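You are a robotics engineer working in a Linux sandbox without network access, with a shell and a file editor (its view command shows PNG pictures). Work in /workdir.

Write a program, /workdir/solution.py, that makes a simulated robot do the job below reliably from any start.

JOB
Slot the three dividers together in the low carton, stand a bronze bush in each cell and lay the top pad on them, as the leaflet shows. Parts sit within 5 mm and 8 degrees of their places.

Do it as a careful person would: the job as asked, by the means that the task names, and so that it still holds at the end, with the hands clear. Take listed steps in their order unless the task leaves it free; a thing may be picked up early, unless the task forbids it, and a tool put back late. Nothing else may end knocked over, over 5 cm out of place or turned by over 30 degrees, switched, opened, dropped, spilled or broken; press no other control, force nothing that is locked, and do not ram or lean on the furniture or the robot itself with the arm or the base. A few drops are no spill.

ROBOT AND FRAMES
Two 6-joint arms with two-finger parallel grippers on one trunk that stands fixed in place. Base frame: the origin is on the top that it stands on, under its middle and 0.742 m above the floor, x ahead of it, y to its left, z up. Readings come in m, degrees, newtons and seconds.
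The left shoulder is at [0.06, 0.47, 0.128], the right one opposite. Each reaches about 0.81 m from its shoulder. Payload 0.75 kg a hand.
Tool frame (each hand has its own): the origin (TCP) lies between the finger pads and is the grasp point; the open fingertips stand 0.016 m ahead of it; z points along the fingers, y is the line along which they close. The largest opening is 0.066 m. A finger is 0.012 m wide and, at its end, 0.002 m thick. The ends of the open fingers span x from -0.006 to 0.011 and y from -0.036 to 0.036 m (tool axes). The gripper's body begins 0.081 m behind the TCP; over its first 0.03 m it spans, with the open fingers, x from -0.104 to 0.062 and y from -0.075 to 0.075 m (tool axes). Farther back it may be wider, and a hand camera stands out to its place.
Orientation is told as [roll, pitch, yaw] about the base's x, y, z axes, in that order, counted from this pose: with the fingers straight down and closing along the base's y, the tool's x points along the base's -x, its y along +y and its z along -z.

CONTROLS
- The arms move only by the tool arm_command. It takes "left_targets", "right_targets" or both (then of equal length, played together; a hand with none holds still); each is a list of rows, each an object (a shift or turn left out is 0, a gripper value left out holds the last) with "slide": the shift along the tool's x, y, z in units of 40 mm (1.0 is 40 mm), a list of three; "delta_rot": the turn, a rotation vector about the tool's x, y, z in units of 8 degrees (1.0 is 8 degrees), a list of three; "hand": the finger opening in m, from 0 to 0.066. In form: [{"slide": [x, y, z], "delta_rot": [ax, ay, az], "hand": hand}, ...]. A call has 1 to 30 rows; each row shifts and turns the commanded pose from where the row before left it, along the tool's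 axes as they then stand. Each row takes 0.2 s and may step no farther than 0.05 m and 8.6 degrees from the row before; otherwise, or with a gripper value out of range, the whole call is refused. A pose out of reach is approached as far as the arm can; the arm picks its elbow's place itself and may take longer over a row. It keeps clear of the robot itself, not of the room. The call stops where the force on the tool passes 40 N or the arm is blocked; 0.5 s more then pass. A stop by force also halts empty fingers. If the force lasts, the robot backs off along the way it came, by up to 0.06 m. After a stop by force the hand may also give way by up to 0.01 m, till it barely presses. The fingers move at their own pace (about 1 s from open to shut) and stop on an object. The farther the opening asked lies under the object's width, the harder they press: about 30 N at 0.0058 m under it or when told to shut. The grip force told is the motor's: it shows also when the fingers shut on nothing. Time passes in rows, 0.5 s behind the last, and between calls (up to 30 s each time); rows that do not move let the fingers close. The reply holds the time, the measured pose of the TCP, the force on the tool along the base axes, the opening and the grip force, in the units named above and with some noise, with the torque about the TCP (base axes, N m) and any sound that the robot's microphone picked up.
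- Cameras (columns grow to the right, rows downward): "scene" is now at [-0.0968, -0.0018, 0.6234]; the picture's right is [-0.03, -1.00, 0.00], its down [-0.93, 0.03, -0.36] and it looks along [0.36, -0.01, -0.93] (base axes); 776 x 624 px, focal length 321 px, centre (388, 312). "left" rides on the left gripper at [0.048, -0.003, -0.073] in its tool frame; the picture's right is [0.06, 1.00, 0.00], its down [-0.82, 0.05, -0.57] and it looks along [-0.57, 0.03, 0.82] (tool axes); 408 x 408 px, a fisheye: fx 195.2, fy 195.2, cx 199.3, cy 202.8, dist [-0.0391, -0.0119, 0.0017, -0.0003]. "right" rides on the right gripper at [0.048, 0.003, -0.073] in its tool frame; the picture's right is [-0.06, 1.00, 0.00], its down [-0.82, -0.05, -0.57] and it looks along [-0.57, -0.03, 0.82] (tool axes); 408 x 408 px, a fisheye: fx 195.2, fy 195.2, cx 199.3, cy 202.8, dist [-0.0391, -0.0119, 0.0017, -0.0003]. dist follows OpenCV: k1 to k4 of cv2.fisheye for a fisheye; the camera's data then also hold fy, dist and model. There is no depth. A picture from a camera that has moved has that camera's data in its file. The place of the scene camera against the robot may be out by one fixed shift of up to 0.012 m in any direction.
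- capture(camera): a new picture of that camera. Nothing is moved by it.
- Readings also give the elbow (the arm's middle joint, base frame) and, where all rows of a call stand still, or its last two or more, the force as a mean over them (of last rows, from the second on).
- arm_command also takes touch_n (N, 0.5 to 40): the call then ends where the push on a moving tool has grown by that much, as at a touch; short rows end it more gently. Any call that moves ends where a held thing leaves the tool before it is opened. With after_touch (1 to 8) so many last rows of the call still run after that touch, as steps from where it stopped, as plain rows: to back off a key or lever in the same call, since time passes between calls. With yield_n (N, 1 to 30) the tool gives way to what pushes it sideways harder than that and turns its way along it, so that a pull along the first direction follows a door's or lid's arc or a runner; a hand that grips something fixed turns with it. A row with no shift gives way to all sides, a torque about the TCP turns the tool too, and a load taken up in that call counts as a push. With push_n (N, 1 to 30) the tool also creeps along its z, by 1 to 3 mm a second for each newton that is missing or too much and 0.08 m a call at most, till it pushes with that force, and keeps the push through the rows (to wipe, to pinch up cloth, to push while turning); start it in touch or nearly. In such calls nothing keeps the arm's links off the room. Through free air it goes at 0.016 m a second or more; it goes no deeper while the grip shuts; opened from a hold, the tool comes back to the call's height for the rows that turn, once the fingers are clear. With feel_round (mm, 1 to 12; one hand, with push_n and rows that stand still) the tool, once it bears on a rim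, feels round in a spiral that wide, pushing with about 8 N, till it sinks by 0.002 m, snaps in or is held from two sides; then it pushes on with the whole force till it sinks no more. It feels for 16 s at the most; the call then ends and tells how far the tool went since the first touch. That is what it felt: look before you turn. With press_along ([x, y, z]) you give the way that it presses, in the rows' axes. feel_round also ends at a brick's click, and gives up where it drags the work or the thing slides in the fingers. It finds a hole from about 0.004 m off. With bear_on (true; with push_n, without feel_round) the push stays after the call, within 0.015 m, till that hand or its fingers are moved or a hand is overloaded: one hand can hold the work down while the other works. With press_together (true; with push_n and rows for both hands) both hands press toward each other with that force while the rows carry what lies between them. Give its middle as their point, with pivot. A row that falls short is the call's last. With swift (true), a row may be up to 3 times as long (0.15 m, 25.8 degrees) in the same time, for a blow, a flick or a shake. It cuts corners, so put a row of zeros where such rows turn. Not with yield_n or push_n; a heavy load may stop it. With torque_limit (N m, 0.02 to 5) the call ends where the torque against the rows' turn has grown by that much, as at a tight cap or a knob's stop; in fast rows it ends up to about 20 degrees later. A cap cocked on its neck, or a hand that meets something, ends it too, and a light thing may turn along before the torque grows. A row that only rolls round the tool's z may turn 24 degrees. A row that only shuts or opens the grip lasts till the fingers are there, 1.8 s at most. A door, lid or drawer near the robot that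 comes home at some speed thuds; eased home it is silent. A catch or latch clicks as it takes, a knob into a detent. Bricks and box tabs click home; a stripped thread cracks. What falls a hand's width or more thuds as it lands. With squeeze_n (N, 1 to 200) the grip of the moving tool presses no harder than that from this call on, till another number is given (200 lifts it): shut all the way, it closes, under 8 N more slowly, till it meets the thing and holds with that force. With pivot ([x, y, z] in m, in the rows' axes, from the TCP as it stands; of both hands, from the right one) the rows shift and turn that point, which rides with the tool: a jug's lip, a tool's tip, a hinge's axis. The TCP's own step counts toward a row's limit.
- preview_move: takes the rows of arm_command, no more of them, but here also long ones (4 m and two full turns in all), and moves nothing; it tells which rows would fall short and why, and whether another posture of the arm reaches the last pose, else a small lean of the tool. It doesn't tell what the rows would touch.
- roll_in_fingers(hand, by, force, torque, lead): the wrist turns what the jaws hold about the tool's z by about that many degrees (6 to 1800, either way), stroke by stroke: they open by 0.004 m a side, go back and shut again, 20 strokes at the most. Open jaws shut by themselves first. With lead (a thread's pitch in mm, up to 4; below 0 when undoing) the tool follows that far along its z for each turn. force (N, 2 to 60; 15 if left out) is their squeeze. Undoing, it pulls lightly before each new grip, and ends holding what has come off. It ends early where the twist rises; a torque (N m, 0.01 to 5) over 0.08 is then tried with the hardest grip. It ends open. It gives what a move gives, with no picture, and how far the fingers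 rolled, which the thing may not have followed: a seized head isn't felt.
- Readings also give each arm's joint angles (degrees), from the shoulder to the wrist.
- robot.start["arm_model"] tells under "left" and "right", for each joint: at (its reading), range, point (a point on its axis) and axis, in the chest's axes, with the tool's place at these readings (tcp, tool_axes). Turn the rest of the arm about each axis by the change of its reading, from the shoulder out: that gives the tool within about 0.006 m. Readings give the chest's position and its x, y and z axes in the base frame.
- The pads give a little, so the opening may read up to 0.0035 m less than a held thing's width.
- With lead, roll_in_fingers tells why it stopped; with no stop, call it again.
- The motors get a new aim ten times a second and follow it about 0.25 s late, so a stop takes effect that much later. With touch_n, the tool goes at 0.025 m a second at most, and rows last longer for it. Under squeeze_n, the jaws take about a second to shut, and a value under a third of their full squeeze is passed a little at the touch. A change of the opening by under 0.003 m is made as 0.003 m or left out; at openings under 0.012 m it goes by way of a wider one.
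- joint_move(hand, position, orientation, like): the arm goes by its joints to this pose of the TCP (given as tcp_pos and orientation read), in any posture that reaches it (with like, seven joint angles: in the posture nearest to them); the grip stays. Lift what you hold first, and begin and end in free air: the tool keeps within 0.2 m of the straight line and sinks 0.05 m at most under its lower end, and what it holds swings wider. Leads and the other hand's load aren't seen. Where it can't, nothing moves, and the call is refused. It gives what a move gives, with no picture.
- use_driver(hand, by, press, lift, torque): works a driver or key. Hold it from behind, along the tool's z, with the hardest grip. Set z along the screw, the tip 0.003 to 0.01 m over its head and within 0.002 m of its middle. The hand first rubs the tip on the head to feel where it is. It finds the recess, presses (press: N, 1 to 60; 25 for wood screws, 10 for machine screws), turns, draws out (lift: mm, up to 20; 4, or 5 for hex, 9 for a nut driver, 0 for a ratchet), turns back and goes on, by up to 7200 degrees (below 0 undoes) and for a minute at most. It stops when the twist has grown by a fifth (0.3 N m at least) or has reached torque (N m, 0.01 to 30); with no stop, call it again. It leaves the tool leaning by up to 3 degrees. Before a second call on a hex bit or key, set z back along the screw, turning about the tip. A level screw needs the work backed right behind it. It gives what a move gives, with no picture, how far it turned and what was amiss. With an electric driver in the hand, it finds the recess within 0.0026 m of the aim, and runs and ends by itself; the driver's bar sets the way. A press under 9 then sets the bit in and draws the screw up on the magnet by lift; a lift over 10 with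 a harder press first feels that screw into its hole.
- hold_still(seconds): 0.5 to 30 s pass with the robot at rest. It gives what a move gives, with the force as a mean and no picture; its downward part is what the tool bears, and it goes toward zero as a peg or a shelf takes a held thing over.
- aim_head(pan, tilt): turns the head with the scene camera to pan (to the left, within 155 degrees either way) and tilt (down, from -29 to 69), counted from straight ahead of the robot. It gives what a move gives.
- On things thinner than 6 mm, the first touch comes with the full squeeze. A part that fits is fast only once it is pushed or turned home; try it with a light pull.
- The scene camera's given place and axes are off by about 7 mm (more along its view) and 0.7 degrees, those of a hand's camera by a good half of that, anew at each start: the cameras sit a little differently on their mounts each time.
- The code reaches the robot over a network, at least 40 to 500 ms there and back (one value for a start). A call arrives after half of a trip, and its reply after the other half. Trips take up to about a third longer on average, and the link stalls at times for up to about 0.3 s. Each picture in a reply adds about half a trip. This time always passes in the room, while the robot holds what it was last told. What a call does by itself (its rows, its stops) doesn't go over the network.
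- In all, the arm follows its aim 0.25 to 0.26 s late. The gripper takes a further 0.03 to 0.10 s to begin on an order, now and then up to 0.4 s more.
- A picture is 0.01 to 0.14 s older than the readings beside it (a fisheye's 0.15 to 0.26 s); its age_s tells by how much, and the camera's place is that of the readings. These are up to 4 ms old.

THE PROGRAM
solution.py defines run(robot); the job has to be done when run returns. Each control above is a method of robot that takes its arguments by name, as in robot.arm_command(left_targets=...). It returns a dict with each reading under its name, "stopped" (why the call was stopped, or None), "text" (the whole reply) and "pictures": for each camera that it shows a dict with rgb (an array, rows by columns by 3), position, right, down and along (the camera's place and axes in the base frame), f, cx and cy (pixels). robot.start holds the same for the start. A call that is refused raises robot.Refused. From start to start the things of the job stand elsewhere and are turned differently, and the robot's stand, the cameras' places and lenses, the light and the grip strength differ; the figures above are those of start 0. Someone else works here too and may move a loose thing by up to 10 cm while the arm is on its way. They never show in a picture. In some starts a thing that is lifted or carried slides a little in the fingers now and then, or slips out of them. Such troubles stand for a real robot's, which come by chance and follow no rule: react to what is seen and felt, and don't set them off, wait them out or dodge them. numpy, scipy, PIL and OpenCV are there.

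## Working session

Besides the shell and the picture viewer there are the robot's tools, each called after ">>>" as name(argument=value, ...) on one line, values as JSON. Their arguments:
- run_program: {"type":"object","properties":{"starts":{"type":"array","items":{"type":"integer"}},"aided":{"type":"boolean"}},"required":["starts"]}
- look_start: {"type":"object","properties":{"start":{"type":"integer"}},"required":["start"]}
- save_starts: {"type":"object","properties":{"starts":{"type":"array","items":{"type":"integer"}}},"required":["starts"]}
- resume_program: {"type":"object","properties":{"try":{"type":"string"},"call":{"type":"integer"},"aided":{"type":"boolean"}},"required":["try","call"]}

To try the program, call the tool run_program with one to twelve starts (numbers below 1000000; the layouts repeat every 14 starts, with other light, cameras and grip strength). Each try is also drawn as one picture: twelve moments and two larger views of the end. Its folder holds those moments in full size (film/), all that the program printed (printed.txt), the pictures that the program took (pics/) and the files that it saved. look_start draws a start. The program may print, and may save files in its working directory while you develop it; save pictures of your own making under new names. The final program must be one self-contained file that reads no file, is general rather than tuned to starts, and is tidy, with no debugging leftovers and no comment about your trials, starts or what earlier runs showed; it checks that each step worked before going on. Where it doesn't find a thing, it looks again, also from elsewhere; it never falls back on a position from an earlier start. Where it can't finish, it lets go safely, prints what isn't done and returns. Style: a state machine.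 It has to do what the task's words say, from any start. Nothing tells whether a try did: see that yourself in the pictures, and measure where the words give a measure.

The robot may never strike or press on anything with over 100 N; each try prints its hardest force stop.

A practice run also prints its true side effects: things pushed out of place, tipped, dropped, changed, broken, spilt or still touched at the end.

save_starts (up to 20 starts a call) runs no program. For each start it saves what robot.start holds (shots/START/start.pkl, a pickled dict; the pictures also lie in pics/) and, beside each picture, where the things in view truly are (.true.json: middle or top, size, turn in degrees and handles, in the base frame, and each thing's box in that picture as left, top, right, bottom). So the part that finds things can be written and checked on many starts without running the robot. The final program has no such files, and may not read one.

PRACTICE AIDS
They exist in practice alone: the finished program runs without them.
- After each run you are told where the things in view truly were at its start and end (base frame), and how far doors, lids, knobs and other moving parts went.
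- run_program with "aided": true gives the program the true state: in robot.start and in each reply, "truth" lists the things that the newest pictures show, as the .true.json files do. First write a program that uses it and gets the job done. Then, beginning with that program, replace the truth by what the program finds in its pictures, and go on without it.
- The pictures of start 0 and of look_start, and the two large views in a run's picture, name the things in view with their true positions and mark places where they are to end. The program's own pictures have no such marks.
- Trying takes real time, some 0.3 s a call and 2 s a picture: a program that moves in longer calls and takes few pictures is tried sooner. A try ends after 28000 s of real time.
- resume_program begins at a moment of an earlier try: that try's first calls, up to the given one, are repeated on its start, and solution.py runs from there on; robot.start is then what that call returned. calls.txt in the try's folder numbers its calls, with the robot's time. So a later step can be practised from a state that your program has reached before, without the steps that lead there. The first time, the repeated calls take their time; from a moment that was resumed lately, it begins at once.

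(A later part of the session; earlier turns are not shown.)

```bash
cd /workdir && wc -l src/*.py && cat src/k_plan.py
```

```text
    85 src/a_geom.py
    75 src/b_kin.py
   119 src/c_pic.py
   201 src/d_shapes.py
   230 src/e_fit.py
   103 src/f_clear.py
    98 src/g_find.py
   164 src/g_locate.py
    81 src/h_frames.py
   198 src/i_arm.py
   360 src/j_bench.py
   208 src/k_plan.py
   501 src/l_job.py
    31 src/x_cal.py
    12 src/x_drops.py
    24 src/x_ik.py
    33 src/x_inject.py
    29 src/x_pos.py
    24 src/x_prev.py
    29 src/x_prev2.py
    20 src/x_simple.py
   112 src/z_dev.py
  2737 total


# --------------------------------------------------------------------------
# Ways to hold the things
# --------------------------------------------------------------------------

PADS = np.array([4, 0, 8.5]) * MM
TIPS = np.array([4, 0, 14.3]) * MM
FULL_SQUEEZE, LIGHT_SQUEEZE = 200, 6


class Hold:
    """A way to hold a thing: the fingers close on a spot of it (in millimetres) along its direction across.

    The tool is tilted about that direction, and may lean by some degrees until the fingers square the thing.
    met is the thing's pose in the tool's frame before they do, and local its pose after."""

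    def __init__(self, spot, tilt, width, opening, cost=0.0, across=Y, lean=0, edgewise=False, graze=0):
        tool = pose(np.array(spot) * MM, swing(Y, across) @ rot(Y * tilt * DEG) @ FINGERS_DOWN)
        self.pinch, self.squeeze = (TIPS, LIGHT_SQUEEZE) if edgewise else (PADS, FULL_SQUEEZE)
        self.local, self.met = (pose(self.pinch, rot(X * angle * DEG)) @ inv(tool) for angle in (0, lean))
        self.width, self.opening, self.cost = width * MM, opening * MM, cost + abs(lean) / 12
        self.graze = (graze + 2.5 * edgewise) * MM

    def squared(self, local):
        """The pose in the tool's frame that a thing takes from local as the fingers close on it."""
        error = local @ inv(self.local)
        error = pose(self.pinch, swing(error[:3, 1], Y)) @ shifted(error, -self.pinch)
        return shifted(error, -Y * apply(error, self.pinch)[1]) @ self.local

    def fits(self, width):
        """Whether fingers that have stopped at this opening hold the thing."""
        return max(1.2 * MM, self.width - 5 * MM) < width < self.width + 1.2 * MM


def rim_holds(centre, across, length, width, places):
    """Holds on the faces of a sheet, all round its rim."""
    spots = [(x, 0, sign * (width / 2 - 7), 90 - 90 * sign) for sign in (1, -1) for x in places]
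    spots += [(sign * (length / 2 - 7), 0, z, 90 * sign) for sign in (1, -1) for z in (-14, 0, 14)]
    return [Hold(centre + swing(Y, across) @ spot, tilt + slant, 4, opening, 1 + abs(slant) / 40 + 10 / opening,
                 across, lean)
            for *spot, tilt in spots for slant in (0, -25, 25, -50, 50)
            for lean, opening in ((0, 20), (0, 11), (-18, 17), (18, 17), (-35, 24), (35, 24))]


def edge_holds(places, tongues, level):
    """Light holds on the edges of a divider that lies on its face: across its height, or across a tongue."""
    return ([Hold((x, 0, 24), 0, 48, opening, 3 + abs(x) / 30 + (60 - opening) / 6, across, edgewise=True)
             for x in places for across in (Z, -Z) for opening in (60, 53)]
            + [Hold((x, 0, level), tilt + slant, 33, 35.5, 7 + abs(x) / 30 + abs(slant) / 30, X, edgewise=True)
               for x in tongues for tilt in (90, -90) for slant in (0, -22, 22, -45, 45)])


# A lying bush is taken aslant near one end, so that the hand stays over the table while it stands the bush up.
# It is then taken by its wall: only so can the fingers follow it into its cell.  A short divider is taken
# beside its slot.
THROUGH_THE_WALL = rot(X * 1.2 * DEG) @ Y
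BY_THE_WALL = Hold((0, 12, 27), 0, 5.4, 17, across=THROUGH_THE_WALL)
BY_THE_RIM = Hold((0, 12, 29), 0, 5.4, 9.5, 3, THROUGH_THE_WALL, graze=4)
USUAL_HOLDS = {
    LONG_DIVIDER: [Hold((0, 0, 41), tilt, 4, 22, abs(tilt) / 40) for tilt in (0, -20, 20)],
    SHORT_DIVIDER: [Hold((x, 0, 42), 0, 4, 20, cost) for x, cost in ((-18, 0), (18, 0.5))],
    PAD: [Hold((0, 0, 19), tilt, 4, 26, abs(tilt) / 40) for tilt in (0, -20, 20, -35, 35)],
    BUSH: [Hold((0, 0, 14), tilt, 30, opening, abs(tilt - 47) / 30 + (50 - opening) / 30)
           for tilt in (47, 42, 55, 62) for opening in (50, 42)] + [BY_THE_WALL],
}
# For things that lie badly.  With most of these, the thing has to change hands or be laid down again.
MAKESHIFT_HOLDS = {
    LONG_DIVIDER: rim_holds(24 * Z, Y, 109, 48, (0, -38, 38)) + edge_holds((0, -34, 34), (0, -38, 38), 37),
    SHORT_DIVIDER: rim_holds(24 * Z, Y, 71, 48, (-18, 18)) + edge_holds((-13, 13, -27, 27), (-19, 19), 11),
    PAD: ([Hold((0, 0, 19), tilt, 4, 26, abs(tilt) / 40, lean=lean) for tilt in (0, -30, 30) for lean in (-25, 25)]
          + rim_holds(2 * Z, Z, 107, 69, (0,)) + rim_holds(2 * Z, -Z, 107, 69, (0,))),
    BUSH: ([BY_THE_RIM]
           + [Hold((0, 0, z), tilt, 30, 40, z / 3 - 5) for z in (18, 22) for tilt in (0, 25, -25, 42)]
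           + [Hold(spot, tilt, width, opening, abs(tilt - 90) / 60 + cost, across) for tilt in (90, 70, 110, 55, 125)
              for spot, width, opening, cost, across in (
                  ((0, 0, 0), 30, 48, 0, Y), ((0, 0, 12), 30, 39, 0.5, Y), ((11, 0, 0), 50, 63, 0.5, Z))]),
}
ALL_HOLDS = {shape: USUAL_HOLDS[shape] + MAKESHIFT_HOLDS[shape] for shape in PACKING_ORDER}
SEATING_HOLDS = {shape: [hold for hold in holds if hold.met[2, 2] < -0.99] for shape, holds in ALL_HOLDS.items()}


def guises(shape, T):
    """The poses that are the same as T for this shape."""
    if shape is not BUSH:
        return [T, T @ HALF_TURN]
    axis = T[:3, 2]
    if abs(axis[2]) > 0.7:
        return [pose(T[:3, 3], swing(Z, axis * np.sign(axis[2])) @ rot(Z * yaw * DEG)) for yaw in range(0, 360, 15)]
    across = unit(np.cross(axis, Z))
    return [pose(T[:3, 3], np.c_[np.cross(across, axis), s * across, s * axis] @ rot(Z * roll * DEG))
            for s in (1, -1) for roll in (0, -9, 9, -18, 18, -26, 26)]


# --------------------------------------------------------------------------
# Planning: each ways_to_... yields options (cost, values...)
# --------------------------------------------------------------------------

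LEAST_GAP = 1.5 * MM
STAND_OFF = 70 * MM
SLACK = 5 * MM
MOST_DROP = 12 * MM
REGRIP_COST = 15
SNAG_COST = 40


def by_ease(options):
    """The values of the possible ones among options, the cheapest first."""
    return [values for cost, *values in sorted(options, key=lambda option: option[0]) if cost < math.inf]


def least(options):
    return min((option[0] for option in options), default=math.inf)


def unhindered(options):
    return [option for option in options if option[0] < SNAG_COST / 2]


def effort(room, T, width, way):
    """How awkward it is to go straight from the tool pose T by the vector way; infinite if impossible."""
    path, gaps = [], []
    for part in np.linspace(0, 1, 5 if norm(way) else 1):
        q = room.arm.joints_for(shifted(T, part * way))
        gaps.append(-math.inf if q is None else room.gap(q, width))
        if gaps[-1] < LEAST_GAP or (path and np.abs(q - path[-1]).max() > 30 * DEG):
            return math.inf
        path.append(q)
    if norm(offset(room.arm.pose_at(path[0]), T)[3:]) > 0.5 * DEG:
        return math.inf
    narrow = np.mean(10 * MM / np.add(gaps, 2 * MM))
    near_base = max(0, 18 * MM - ball_gap(room.hand_as_read(path[0], width), ARM_BASES)) / (2 * MM)
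    near_stop = 4 * DEG / (min(map(joint_room, path)) + 0.5 * DEG)
    stretched = (20 * DEG / min(q[4] for q in path)) ** 2 + (50 * DEG / min(q[2] for q in path)) ** 2
    return narrow + near_base + near_stop + stretched


def release_height(room, T, width):
    """How high over its seat a bush has to be let go, so that the opening fingers touch nothing."""
    fingers = finger_balls(width + SLACK)
    return next((height for height in np.arange(0, MOST_DROP, 0.5 * MM)
                 if room.space(carried(shifted(T, Z * height), fingers)) > 3 * MM), MOST_DROP)


def snag(room, shape, tool, hold):
    """How badly other things would get between the closing fingers, or in the way of the lifted shape."""
    between = apply(tool, TIPS + np.linspace(-0.5, 0.5, 25)[:, None] * hold.opening * Y)
    core = apply(tool @ hold.local, shape.core[::3])
    caught = max(room.count_inside(core + z * MM * Z) for z in (2, 8, 15, 30))
    return SNAG_COST * min(1, (room.count_inside(between) + caught) / 4)


def ways_to_take(room, shape, T, hold):
    """Values: the guise in which a shape at the pose T is taken, as a pose in its own frame."""
    for guise in guises(shape, T):
        tool = guise @ inv(hold.met)
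        if tool[2, 2] < -0.3:
            way = way_out(tool)
            awkward = effort(room, shifted(tool, hold.graze * way), hold.opening, STAND_OFF * way)
            if awkward < math.inf:
                yield hold.cost + 2 * abs(tool[2, 1]) + awkward + snag(room, shape, tool, hold), inv(T) @ guise


def ways_to_seat(room, shape, T, local, width):
    """Values: the guise of the seat T to which a shape is brought that has the pose local in the hand."""
    for guise in guises(shape, T):
        tool = guise @ inv(local)
        if tool[2, 2] < -0.3:
            low = release_height(room, tool, width) if shape is BUSH else 0
            awkward = effort(room, shifted(tool, Z * low), width + SLACK, Z * (75 * MM - low))
            yield awkward + low / (4 * MM), inv(T) @ guise


def ways_to_share(shape, local, opening, holds):
    """Values: a hold and guise for a second hand on a held sheet, and that hand's pose in the first one's frame."""
    for hold, guise in itertools.product(holds, guises(shape, np.eye(4))):
        T = local @ guise @ inv(hold.local)
        if hold.squeeze == FULL_SQUEEZE and np.allclose(hold.met, hold.local) and -0.55 < T[2, 2] < 0.6:
            gap = ball_gap(hand_balls(opening, 8 * MM), carried(T, hand_balls(hold.opening, 8 * MM)))
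            if gap > 3 * MM:
                yield hold.cost + 15 * MM / gap - 2 * T[2, 2], hold, guise, T


def ways_to_meet(giving, taking, between, width):
    """Values: the giving hand's pose, for a taking hand at the pose between in its frame."""
    apart, ahead = unit(Z - between[:3, 2]), unit(Z + between[:3, 2])
    toward = unit(SHOULDER[taking.arm.side] - SHOULDER[giving.arm.side])
    level = np.c_[toward, -Z, np.cross(toward, -Z)] @ np.c_[apart, ahead, np.cross(apart, ahead)].T
    for x, z, pitch, roll in itertools.product((0.2, 0.3), (0.17, 0.23), (0, -30, 30), (0, -15, 15)):
        T = pose((x, 0, z), rot(Y * pitch * DEG) @ rot(X * roll * DEG) @ level)
        U = T @ between
        cost = effort(giving, T, width, -STAND_OFF * T[:3, 2]) + effort(taking, U, FULLY_OPEN, -STAND_OFF * U[:3, 2])
        if cost < math.inf and giving.space(carried(T, giving.load)) > 20 * MM:
            yield cost + 5 * z, T


def ways_to_lay(room, local, stance, spots, takers, hold):
    """Values: a pose on one of the spots for a thing that has the pose local in the hand, and is to rest in a stance.

    One of the takers [(cost, room)] has to get a hold on it there."""
    free = (spot for spot in spots if room.space(np.array([[*spot + 30 * MM * Z, 29 * MM]])) > 0)
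    for rank, spot in enumerate(free):
        for T in (shifted(U, spot) for U in turned(stance, 360, 30)):
            tool, halves = T @ inv(local), (T, pose(T[:3, 3], HALF_TURN[:3, :3] @ T[:3, :3]))
            laying = effort(room, tool, room.arm.opening, STAND_OFF * Z)
            if laying < math.inf and room.space(carried(shifted(tool, 15 * MM * Z), room.load)) > 13 * MM:
                yield rank / 20 + laying + min(cost + effort(taker, U @ inv(hold.local), hold.opening, STAND_OFF * Z)
                                               for cost, taker in takers for U in halves), T
```

```bash
cd /workdir && cat src/l_job.py
```

```text
# --------------------------------------------------------------------------
# The job, as a state machine: each state returns the next one
# --------------------------------------------------------------------------

MOVED = doubt((4, 4, 0.1), (0.1, 0.1, 10))
GRIPPED = doubt((0.8, 0.2, 0.8), (0.4, 1.5, 0.4))
SET_DOWN = doubt((1.5, 1.5, 0.5), (1.0, 1.0, 1.5))
# How far from its seat a part is left alone, counts as packed, and can be set right without drawing it out.
NEAT, PACKED, NEAR = (3 * MM, 3 * DEG), (4.5 * MM, 7 * DEG), (9 * MM, 25 * DEG)
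# Turned by so much, a divider passes the carton's rim with room to spare.
TWISTS = {LONG_DIVIDER: 20 * DEG, SHORT_DIVIDER: 26 * DEG, BUSH: 0, PAD: 0}
# How long to go on with one grip, and how long without getting one more part packed.
MOST_ATTEMPTS = 5
MOST_SETBACKS = 14
MOST_STEPS = 120


class Job:
    """set_up -> gauge -> survey -> choose -> pick -> carry -> enter -> insert -> release -> check -> survey ...

    survey leads to hunt where a thing is lost.  carry leads to hand_over or lay_aside where the thing cannot
    be seated as it is held.  Any setback leads to recover.  The last state is finish or give_up."""

    def __init__(self, robot):
        self.bench = Bench(robot)
        self.arm = self.watcher = self.thing = self.hold = self.guise = self.seat = None
        self.holds, self.spots, self.tried, self.righted, self.righting = {}, [], [], [], False
        self.steps = self.setbacks = self.attempts = self.most_packed = 0

    def run(self):
        state = self.set_up
        while state:
            self.steps += 1
            if self.steps > MOST_STEPS or self.setbacks > MOST_SETBACKS:
                state = self.give_up
            try:
                state = state()
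            except Hindered as setback:
                print(f"Setback: {setback}.")
                self.setbacks += 1
                state = self.recover

    # ---- States: finding things

    def set_up(self):
        """Finds the leaflet, clears the view, and finds how each hand's camera sits."""
        bench = self.bench
        bench.call("aim_head", pan=HEAD_AIMS[-1][0], tilt=HEAD_AIMS[-1][1])
        view = bench.look()
        bench.leaflet = find_leaflet(view.picture, view.camera.pose, 0)
        bench.park()
        for arm in bench.arms:
            bench.locate_camera(arm)
        return self.gauge

    def gauge(self):
        """Finds the things, and learns each arm's faults from views of the carton."""
        bench = self.bench
        bench.park()
        bench.search(bench.look())
        if bench.lost():
            bench.search_elsewhere()
        if not bench.carton.parent:
            raise Hindered("the carton is not to be seen")
        views = bench.look_round(apply(bench.carton.pose, CARTON_HEIGHT * Z), GAUGING_VIEWS)
        if sum(bench.measure(view, bench.carton) for view in views) < 3:
            bench.carton.lose()
            raise Hindered("the hands' cameras do not show the carton")
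        places = [thing.local[:3, 3] * (1, 1, 0) for thing in bench.borne_by(bench.table)]
        self.spots = [(a + b) / 2 for a, b in itertools.combinations_with_replacement(places, 2)]
        return self.survey

    def survey(self):
        bench = self.bench
        bench.park()
        self.watcher = None
        view = bench.look()
        bench.take_stock(view)
        if self.setbacks < 2:
            bench.search(view)
        return self.hunt if bench.lost() else self.choose

    def hunt(self):
        bench = self.bench
        for spot in bench.likely_spots():
            if bench.lost():
                bench.hunt(spot)
        if bench.lost():
            bench.search_elsewhere()
        return self.choose

    # ---- States: taking a thing

    def choose(self):
        """Chooses the next thing, an arm and a hold, and goes there."""
        bench, left = self.bench, self.left()
        askew = [thing for thing in bench.parts
                 if self.sits(thing, NEAR) and not self.sits(thing, NEAT) and self.righted.count(thing) < 2]
        self.righting = self.approach(unhindered(self.options(askew, SEATING_HOLDS)))
        if self.righting:
            self.righted.append(self.thing)
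            return self.pick
        if not left:
            return self.finish
        things = [thing for thing in left if thing.parent is bench.carton]
        if not things:
            things = [thing for thing in left if thing.shape is left[0].shape and thing in bench.located()]
        if not things:
            self.setbacks += MOST_SETBACKS // 3
            raise Hindered(f"the {left[0].name} is nowhere to be found")
        usual = list(self.options(things, USUAL_HOLDS))
        if self.approach(unhindered(usual)):
            return self.pick
        neighbours = [thing for thing in left if thing.parent and thing not in things
                      and any(touching(thing, other) for other in things)]
        options = usual + list(self.options(things, MAKESHIFT_HOLDS))
        options += [(cost + SNAG_COST / 2, *rest) for cost, *rest in self.options(neighbours, ALL_HOLDS)]
        if any(self.approach(options, margin * MM, 40 * MM) for margin in (4, 0)):
            return self.pick
        things[0].lose()
        self.setbacks += MOST_SETBACKS // 4
        raise Hindered(f"the {things[0].name} cannot be taken as it lies")

    def approach(self, options, margin=4 * MM, opening=FULLY_OPEN):
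        """Adopts the best option that keeps the open hand a margin off the arm's base, and goes before its thing."""
        for self.arm, self.thing, self.hold, self.guise in by_ease(options)[:50]:
            self.arm.open(max(opening, self.hold.opening))
            T = self.off_thing(0)
            inward = margin * unit(SHOULDER[self.arm.side] * (1, 1, 0) - T[:3, 3])
            way_in = [self.off_thing(back * MM) for back in (70, 45, 20, -2)]
            if self.bench.try_travel(self.arm, way_in + [shifted(T, inward + Z * z * MM) for z in (0, 40, 75)]):
                self.tried.append(T)
                self.attempts = 0
                return True
        return False

    def pick(self):
        """Closes in on the thing under the hand's camera, grips it, and takes it from what bore it."""
        bench, arm, thing, hold, giver = self.bench, self.arm, self.thing, self.hold, self.thing.parent
        self.eye(first=True)
        arm.glide(self.off_thing(35 * MM))
        self.eye()
        arm.open(hold.opening)
        arm.settle(self.off_thing(28 * MM), hold.pinch, 2 * MM, 4 * MM, 2 * DEG)
        arm.glide(self.off_thing(4 * MM + 2 * hold.graze), 5 * MM)
        self.eye()
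        if hold.graze:
            arm.settle(self.off_thing(7 * MM), hold.pinch, 0.7 * MM, 2 * MM)
        arm.settle(self.off_thing(0), hold.pinch, 1 * MM, 1.2 * MM)
        arm.shut(hold.squeeze)
        if not hold.fits(arm.width):
            if giver not in bench.arms:
                thing.lose()
            raise Hindered(f"the fingers missed the {thing.name}")
        thing.put(arm, hold.squared(inv(arm.pose) @ thing.pose @ self.guise), GRIPPED)
        self.holds[arm] = hold
        if self.righting:
            seats = [guise for seat in SEATS[thing.shape] for guise in guises(thing.shape, giver.pose @ seat)]
            self.seat = inv(giver.pose) @ min(seats, key=lambda T: norm(offset(T, thing.pose) / doubt(1, 1)))
            return self.insert
        if giver in bench.arms:
            giver.let_go()
            giver.withdraw(-STAND_OFF * giver.pose[:3, 2])
            bench.send_home(giver)
        else:
            self.lift_from(giver)
        return self.carry

    def lift_from(self, base):
        """Lifts the thing, and puts it back if the holder or the carton comes along."""
        bench, arm, start = self.bench, self.arm, self.arm.pose
        for height in (25 * MM, 50 * MM):
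            arm.withdraw(height * Z)
            if base is not bench.table and not bench.measure(bench.look(arm), base, 3 * JOSTLED, True, 0.45):
                arm.glide(start, 4 * MM)
                arm.let_go()
                self.thing.lose()
                raise Hindered(f"the {self.thing.name} is jammed in the {base.name}")

    def carry(self):
        bench, arm, thing = self.bench, self.arm, self.thing
        self.attempts, self.righting = self.attempts + 1, False
        if self.attempts > MOST_ATTEMPTS or not self.may_go_in(thing.shape):
            return self.lay_aside
        self.watch(SLID)
        seat = self.free_seat(thing.shape)
        room = bench.room(arm)
        for guise, in by_ease(ways_to_seat(room, thing.shape, bench.carton.pose @ seat, thing.local, self.holds[arm].width)):
            self.seat = seat @ guise
            if bench.try_travel(arm, [self.over_seat(self.rim() + height, 1) for height in (18 * MM, -6 * MM)]):
                self.post_watcher()
                return self.enter
        return self.lay_aside if thing.shape is BUSH else self.hand_over

    def hand_over(self):
        """Holds a sheet out to the other hand, and brings that hand before it."""
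        bench, giver, thing = self.bench, self.arm, self.thing
        taker, shape = bench.other(giver), thing.shape
        giving, taking = bench.room(giver), bench.room(taker, [thing])
        giving.other_arm = taking.other_arm = ARM_BASES * (1, 1, 0, 0)
        taker.open(FULLY_OPEN)
        shares = ways_to_share(shape, thing.local, giver.opening, ALL_HOLDS[shape])
        shares = by_ease((cost + self.prospect(taking, shape, hold), hold, *rest) for cost, hold, *rest in shares)
        for self.hold, self.guise, between in shares[:8]:
            for T, in by_ease(ways_to_meet(giving, taking, between, giver.opening))[:2]:
                if (bench.try_travel(giver, [T, T @ pose(-STAND_OFF * Z)])
                        and bench.try_travel(taker, [self.off_thing(back * MM) for back in (70, 35, -3)])):
                    self.watch(SLID)
                    self.arm = taker
                    return self.pick
        raise Hindered(f"the {thing.name} cannot change hands as it is held")

    def lay_aside(self):
        """Lays the held thing on a free spot of the table."""
        bench, arm, thing = self.bench, self.arm, self.thing

        def over_place(height):
            return bench.table.pose @ shifted(place, Z * height) @ inv(thing.local)

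        for place in self.resting_places():
            if bench.try_travel(arm, [over_place(50 * MM), over_place(0)]):
                break
        else:
            if thing.shape is BUSH:
                raise Hindered(f"there is no room to lay the {thing.name} down")
            return self.hand_over
        arm.glide(over_place(8 * MM))
        self.watch(SLID)
        for height in (4 * MM, 1.5 * MM, -0.5 * MM):
            arm.glide(over_place(height), 2 * MM)
        arm.let_go()
        thing.put(bench.table, place, MOVED / 2)
        arm.withdraw(STAND_OFF * Z)
        return self.survey

    # ---- States: putting a thing into the carton

    def enter(self):
        """Brings the thing's foot past the carton's rim."""
        rim = self.rim()
        self.watch(SLID, carton=True)
        self.lower(rim + 18 * MM, rim + 7 * MM, 1)
        self.watch(SLID / 3, carton=True)
        self.arm.settle(self.over_seat(rim + 3.5 * MM, 1), self.foot(), 1.2 * MM, 2 * MM, 1 * DEG)
        self.lower(rim + 3.5 * MM, rim - 5 * MM, 1)
        return self.insert

    def insert(self):
        """Squares the thing and lowers it home; a bush goes as far as the fingers can follow."""
        bench, arm, thing = self.bench, self.arm, self.thing
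        end = -1 * MM
        if thing.shape is BUSH:
            end = release_height(bench.room(arm), self.over_seat(0), self.holds[arm].width)
        start = end + 3 * MM if self.righting else self.rim() - 7 * MM
        if thing.shape is not PAD or self.righting:
            arm.glide(self.over_seat(start + 1.5 * MM), 3 * MM)
            self.watch(SLID / 2, carton=True)
            arm.settle(self.over_seat(start), self.foot(), 0.9 * MM, 2 * MM, 1 * DEG)
        self.lower(start, end)
        self.watch(SLID / 2, carton=True)
        if not alike(thing.shape, self.over_seat(max(end, 0)) @ thing.local, thing.pose, 4 * MM, 5 * DEG):
            raise Hindered(f"the {thing.name} did not go home")
        return self.release

    def release(self):
        arm, thing = self.arm, self.thing
        arm.open(self.holds[arm].width + SLACK)
        thing.put(self.bench.carton, self.seat, SET_DOWN)
        if thing.shape is not BUSH:
            arm.open(20 * MM)
        arm.withdraw(60 * MM * Z)
        arm.open(FULLY_OPEN)
        return self.check

    def check(self):
        """Looks whether the thing and the dividers stand as they should."""
        bench, thing, views, seen = self.bench, self.thing, self.views(), False
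        for view in views:
            bench.measure(view, bench.carton, JOSTLED / 2)
            seen = bench.measure(view, thing, support=0.65)
        if thing is not bench.pad:
            bench.inspect(views)
        if not seen:
            thing.lose()
        if not self.sits(thing, PACKED):
            raise Hindered(f"the {thing.name} is not in its place")
        packed = len(bench.parts) - len(self.left())
        if packed > self.most_packed:
            self.most_packed, self.steps, self.setbacks, self.tried, self.righted = packed, 0, 0, [], []
        return self.survey

    # ---- States: after a setback, and at the end

    def recover(self):
        """Notes what has left the fingers, and frees both hands."""
        bench = self.bench
        bench.call("hold_still", seconds=1)
        for arm in bench.arms:
            for thing in bench.borne_by(arm):
                if not self.holds[arm].fits(arm.width):
                    thing.lose()
        for arm in sorted(bench.arms, key=lambda arm: len(bench.borne_by(arm))):
            if not bench.borne_by(arm):
                arm.let_go()
                if norm(arm.pose[:3, 3] - bench.other(arm).pose[:3, 3]) < 0.08 and arm is not self.watcher:
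                    arm.withdraw(-50 * MM * arm.pose[:3, 2])
            arm.rise(0.135)
            if not arm.aim_known:
                arm.renew_aim()
        self.watcher = None
        if self.thing and self.thing.parent in bench.arms:
            self.arm = self.thing.parent
            bench.send_home(bench.other(self.arm))
            return self.carry
        return self.survey if self.spots else self.set_up

    def finish(self):
        print("Done: the dividers, the bushes and the top pad are in the carton.")

    def give_up(self):
        """Sets down what is held, clears the hands, and tells what is left."""
        holding = self.thing is not None and self.thing.parent is self.arm
        for step in [self.lay_aside] * holding + [self.set_down, self.bench.park]:
            try:
                step()
            except Hindered as setback:
                print(f"Setback: {setback}.")
        print("Not done, still to be packed:", ", ".join(thing.name for thing in self.left()) + ".")

    def set_down(self):
        for arm in self.bench.arms:
            for thing in self.bench.borne_by(arm):
                room = self.bench.room(arm)
                for _ in range(12):
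                    gap = room.gap(arm.q, arm.width, loaded=True)
                    if gap > 1.5 * MM:
                        arm.glide(shifted(arm.pose, -gap * Z), 5 * MM)
                arm.let_go()
                thing.lose()
                arm.rise(0.135)

    # ---- What is to be done

    def sits(self, thing, leeway):
        return thing.parent is self.bench.carton and any(
            alike(thing.shape, seat, thing.local, *leeway) for seat in SEATS[thing.shape])

    def left(self):
        """The parts that are not packed, in their order.  None counts as packed before those that go in earlier."""
        left = []
        for thing in self.bench.parts:
            if not self.sits(thing, PACKED) or (left and thing.shape is not left[0].shape):
                left.append(thing)
        return left

    def may_go_in(self, shape):
        """Whether it is the turn of this shape, and nothing lies amiss in the carton."""
        left = self.left()
        return shape is left[0].shape and all(thing.parent is not self.bench.carton for thing in left)

    def free_seat(self, shape):
        left = self.left()
        taken = [thing.local for thing in self.bench.parts if thing.shape is shape and thing not in left]
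        return min(SEATS[shape], key=lambda T: any(norm(T[:2, 3] - U[:2, 3]) < 15 * MM for U in taken))

    def options(self, things, holds):
        """Values: an arm, one of the things, a hold and a guise.  What has been tried in vain costs more."""
        for arm in self.bench.arms:
            prospects = {}
            for thing in things:
                room = self.bench.room(arm, [thing])
                for hold in holds[thing.shape]:
                    for cost, guise in ways_to_take(room, thing.shape, thing.pose, hold):
                        if hold not in prospects:
                            prospects[hold] = self.prospect(room, thing.shape, hold)
                        tool = thing.pose @ guise @ inv(hold.met)
                        cost += 2 * sum(np.abs(offset(tool, T) / doubt(8, 12)).max() < 1 for T in self.tried)
                        yield cost + prospects[hold], arm, thing, hold, guise

    def prospect(self, room, shape, hold):
        """What it will cost to get a shape into its seat from a hold."""
        seat = self.bench.carton.pose @ self.free_seat(shape)
        cost = least(ways_to_seat(room, shape, seat, hold.local, hold.width))
        if cost < math.inf:
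            return cost
        if shape is BUSH:
            return REGRIP_COST
        return REGRIP_COST + min(REGRIP_COST, least(ways_to_share(shape, hold.local, hold.opening, SEATING_HOLDS[shape])))

    def resting_places(self):
        """Yields poses on the table from which the held thing can be taken anew: a bush on end if it can be."""
        bench, thing, table = self.bench, self.thing, self.bench.table.pose
        stances = [(ON_ITS_SIDE if thing.shape is BUSH else UPRIGHT, USUAL_HOLDS[thing.shape][0])]
        stances = [(ON_END, BY_THE_WALL)] * (thing.shape is BUSH) + stances
        takers = [(self.prospect(room, thing.shape, stances[0][1]), room) for room in map(bench.room, bench.arms)]
        spots = sorted(apply(table, self.spots),
                       key=lambda spot: norm(spot - centre_of(thing)) + norm(spot - centre_of(bench.carton)))
        for stance, hold in stances:
            ways = ways_to_lay(bench.room(self.arm), thing.local, stance, spots, takers, hold)
            for T, in by_ease(itertools.islice(ways, 40))[:16]:
                yield inv(table) @ T

    # ---- Looking at the thing at hand

    def eye(self, first=False):
        """Measures the thing that the hand is closing in on."""
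        bench, thing, play = self.bench, self.thing, MOVED if first else JOSTLED
        view = bench.look(self.arm)
        if thing.parent in bench.arms:
            if not bench.track([view], thing) and first:
                raise Hindered(f"the {thing.name} is not seen in the other hand")
            return
        if thing.parent is bench.carton:
            bench.measure(view, bench.carton)
            sought = [(thing, IN_GROOVE * first)]
        elif thing.parent is bench.holder:
            sought = [(bench.holder, play), (thing, IN_GROOVE * first)]
        else:
            sought = [(thing, play)]
        for each, leeway in sought:
            if not bench.measure(view, each, leeway, whole=True, support=0.5 if first else 0.35):
                each.lose()
                raise Hindered(f"the {each.name} is no longer where it was")

    def watch(self, play, carton=False):
        """Measures how the thing sits in the fingers, and where the carton is."""
        bench, thing, views = self.bench, self.thing, self.views()
        if carton:
            seen = [any(bench.measure(view, bench.carton, more * JOSTLED) for more in (0, 4))
                    for view in bench.showing(views, bench.carton)]
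            if seen and not any(seen):
                raise Hindered("the carton is not seen where it should be")
            if self.attempts > 1 and thing.shape is BUSH:
                bench.inspect(views)
        thing.loosen(play)
        if not bench.track(views, thing):
            raise Hindered(f"the {thing.name} is not seen in the fingers")

    def views(self):
        return [self.bench.look(arm) for arm in (self.watcher, self.arm) if arm]

    def post_watcher(self):
        """Brings the free hand's camera to where it sees the face of the held sheet and the carton."""
        bench, watcher = self.bench, self.bench.other(self.arm)
        room, spot = bench.room(watcher), apply(bench.carton.pose, CARTON_HEIGHT * Z)
        seated = carried(self.over_seat(0), HAND_BALLS)
        room.other_arm = np.r_[room.other_arm, seated, seated + (0, 0, 0.04, 0), seated + (0, 0, 0.08, 0)]
        face = (self.over_seat(0, 0.6) @ self.thing.local)[:3, 1]
        poses = [viewpoint(watcher, spot, heading(face) + azimuth * DEG, 40 * DEG, distance, -0.3)
                 for azimuth in (-40, -20, 0, 20, 40, 140, 160, 180, 200, 220) for distance in (0.22, 0.25, 0.28)]
        watcher.open(FULLY_OPEN)
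        for T, in by_ease((effort(room, T, FULLY_OPEN, 0) + 5 * norm(T[:3, 3] - spot), T) for T in poses):
            if bench.try_travel(watcher, [T]):
                self.watcher = watcher
                return

    # ---- Poses on the way

    def lower(self, start, end, slack=0):
        """Lowers the thing in short steps, and stops where it does not follow."""
        for height in np.linspace(start, end, math.ceil((start - end) / (4.5 * MM)) + 1)[1:]:
            T = self.over_seat(height, slack)
            for _ in range(3):
                self.arm.glide(T, 2.5 * MM)
                if self.arm.miss(T, self.foot())[2] < 3.2 * MM or height < 0:
                    break
            else:
                raise Hindered(f"the {self.thing.name} caught on an edge")

    def foot(self):
        return apply(self.thing.local, -Z * BUSH_LENGTH / 2 * (self.thing.shape is BUSH))

    def rim(self):
        """How high over its seat the held thing clears the carton's rim."""
        return CARTON_HEIGHT - CARTON_FLOOR - BUSH_LENGTH * (self.thing.shape is PAD)

    def off_thing(self, back):
        """The tool's pose so far short of taking the thing."""
        T = self.thing.pose @ self.guise @ inv(self.hold.met)
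        return shifted(T, back * (-T[:3, 2] if self.thing.parent in self.bench.arms else way_out(T)))

    def over_seat(self, height, slack=0):
        """The tool's pose with the held thing so high over its seat; with slack, kept off the rim."""
        bench, shape, spot = self.bench, self.thing.shape, self.seat[:3, 3]
        shift = Z * height
        if shape is SHORT_DIVIDER:
            slots = apply(bench.long_divider.local, [(x, 0, 36 * MM) for x in (-SLOT_X, SLOT_X)])
            shift += min(slots - spot, key=norm) * (1, 0.5, 0)
        elif shape is BUSH:
            walls = [(CARTON, np.eye(4))] + [(divider.shape, divider.local) for divider in bench.dividers]
            room = Group(walls).hit(spot + 15 * MM * Z, np.array([X, Y, -X, -Y]))[0]
            shift[:2] = np.clip((room[:2] - room[2:]) / 2, -3 * MM, 3 * MM)
            shift[:2] += np.sign(spot[:2].round(3)) * (0.6 - 2.6 * slack) * MM
        seat = shifted(self.seat, shift) @ flat_pose(0, 0, 0, slack * TWISTS[shape])
        return bench.carton.pose @ seat @ inv(self.thing.local)


def run(robot):
    Job(robot).run()
```

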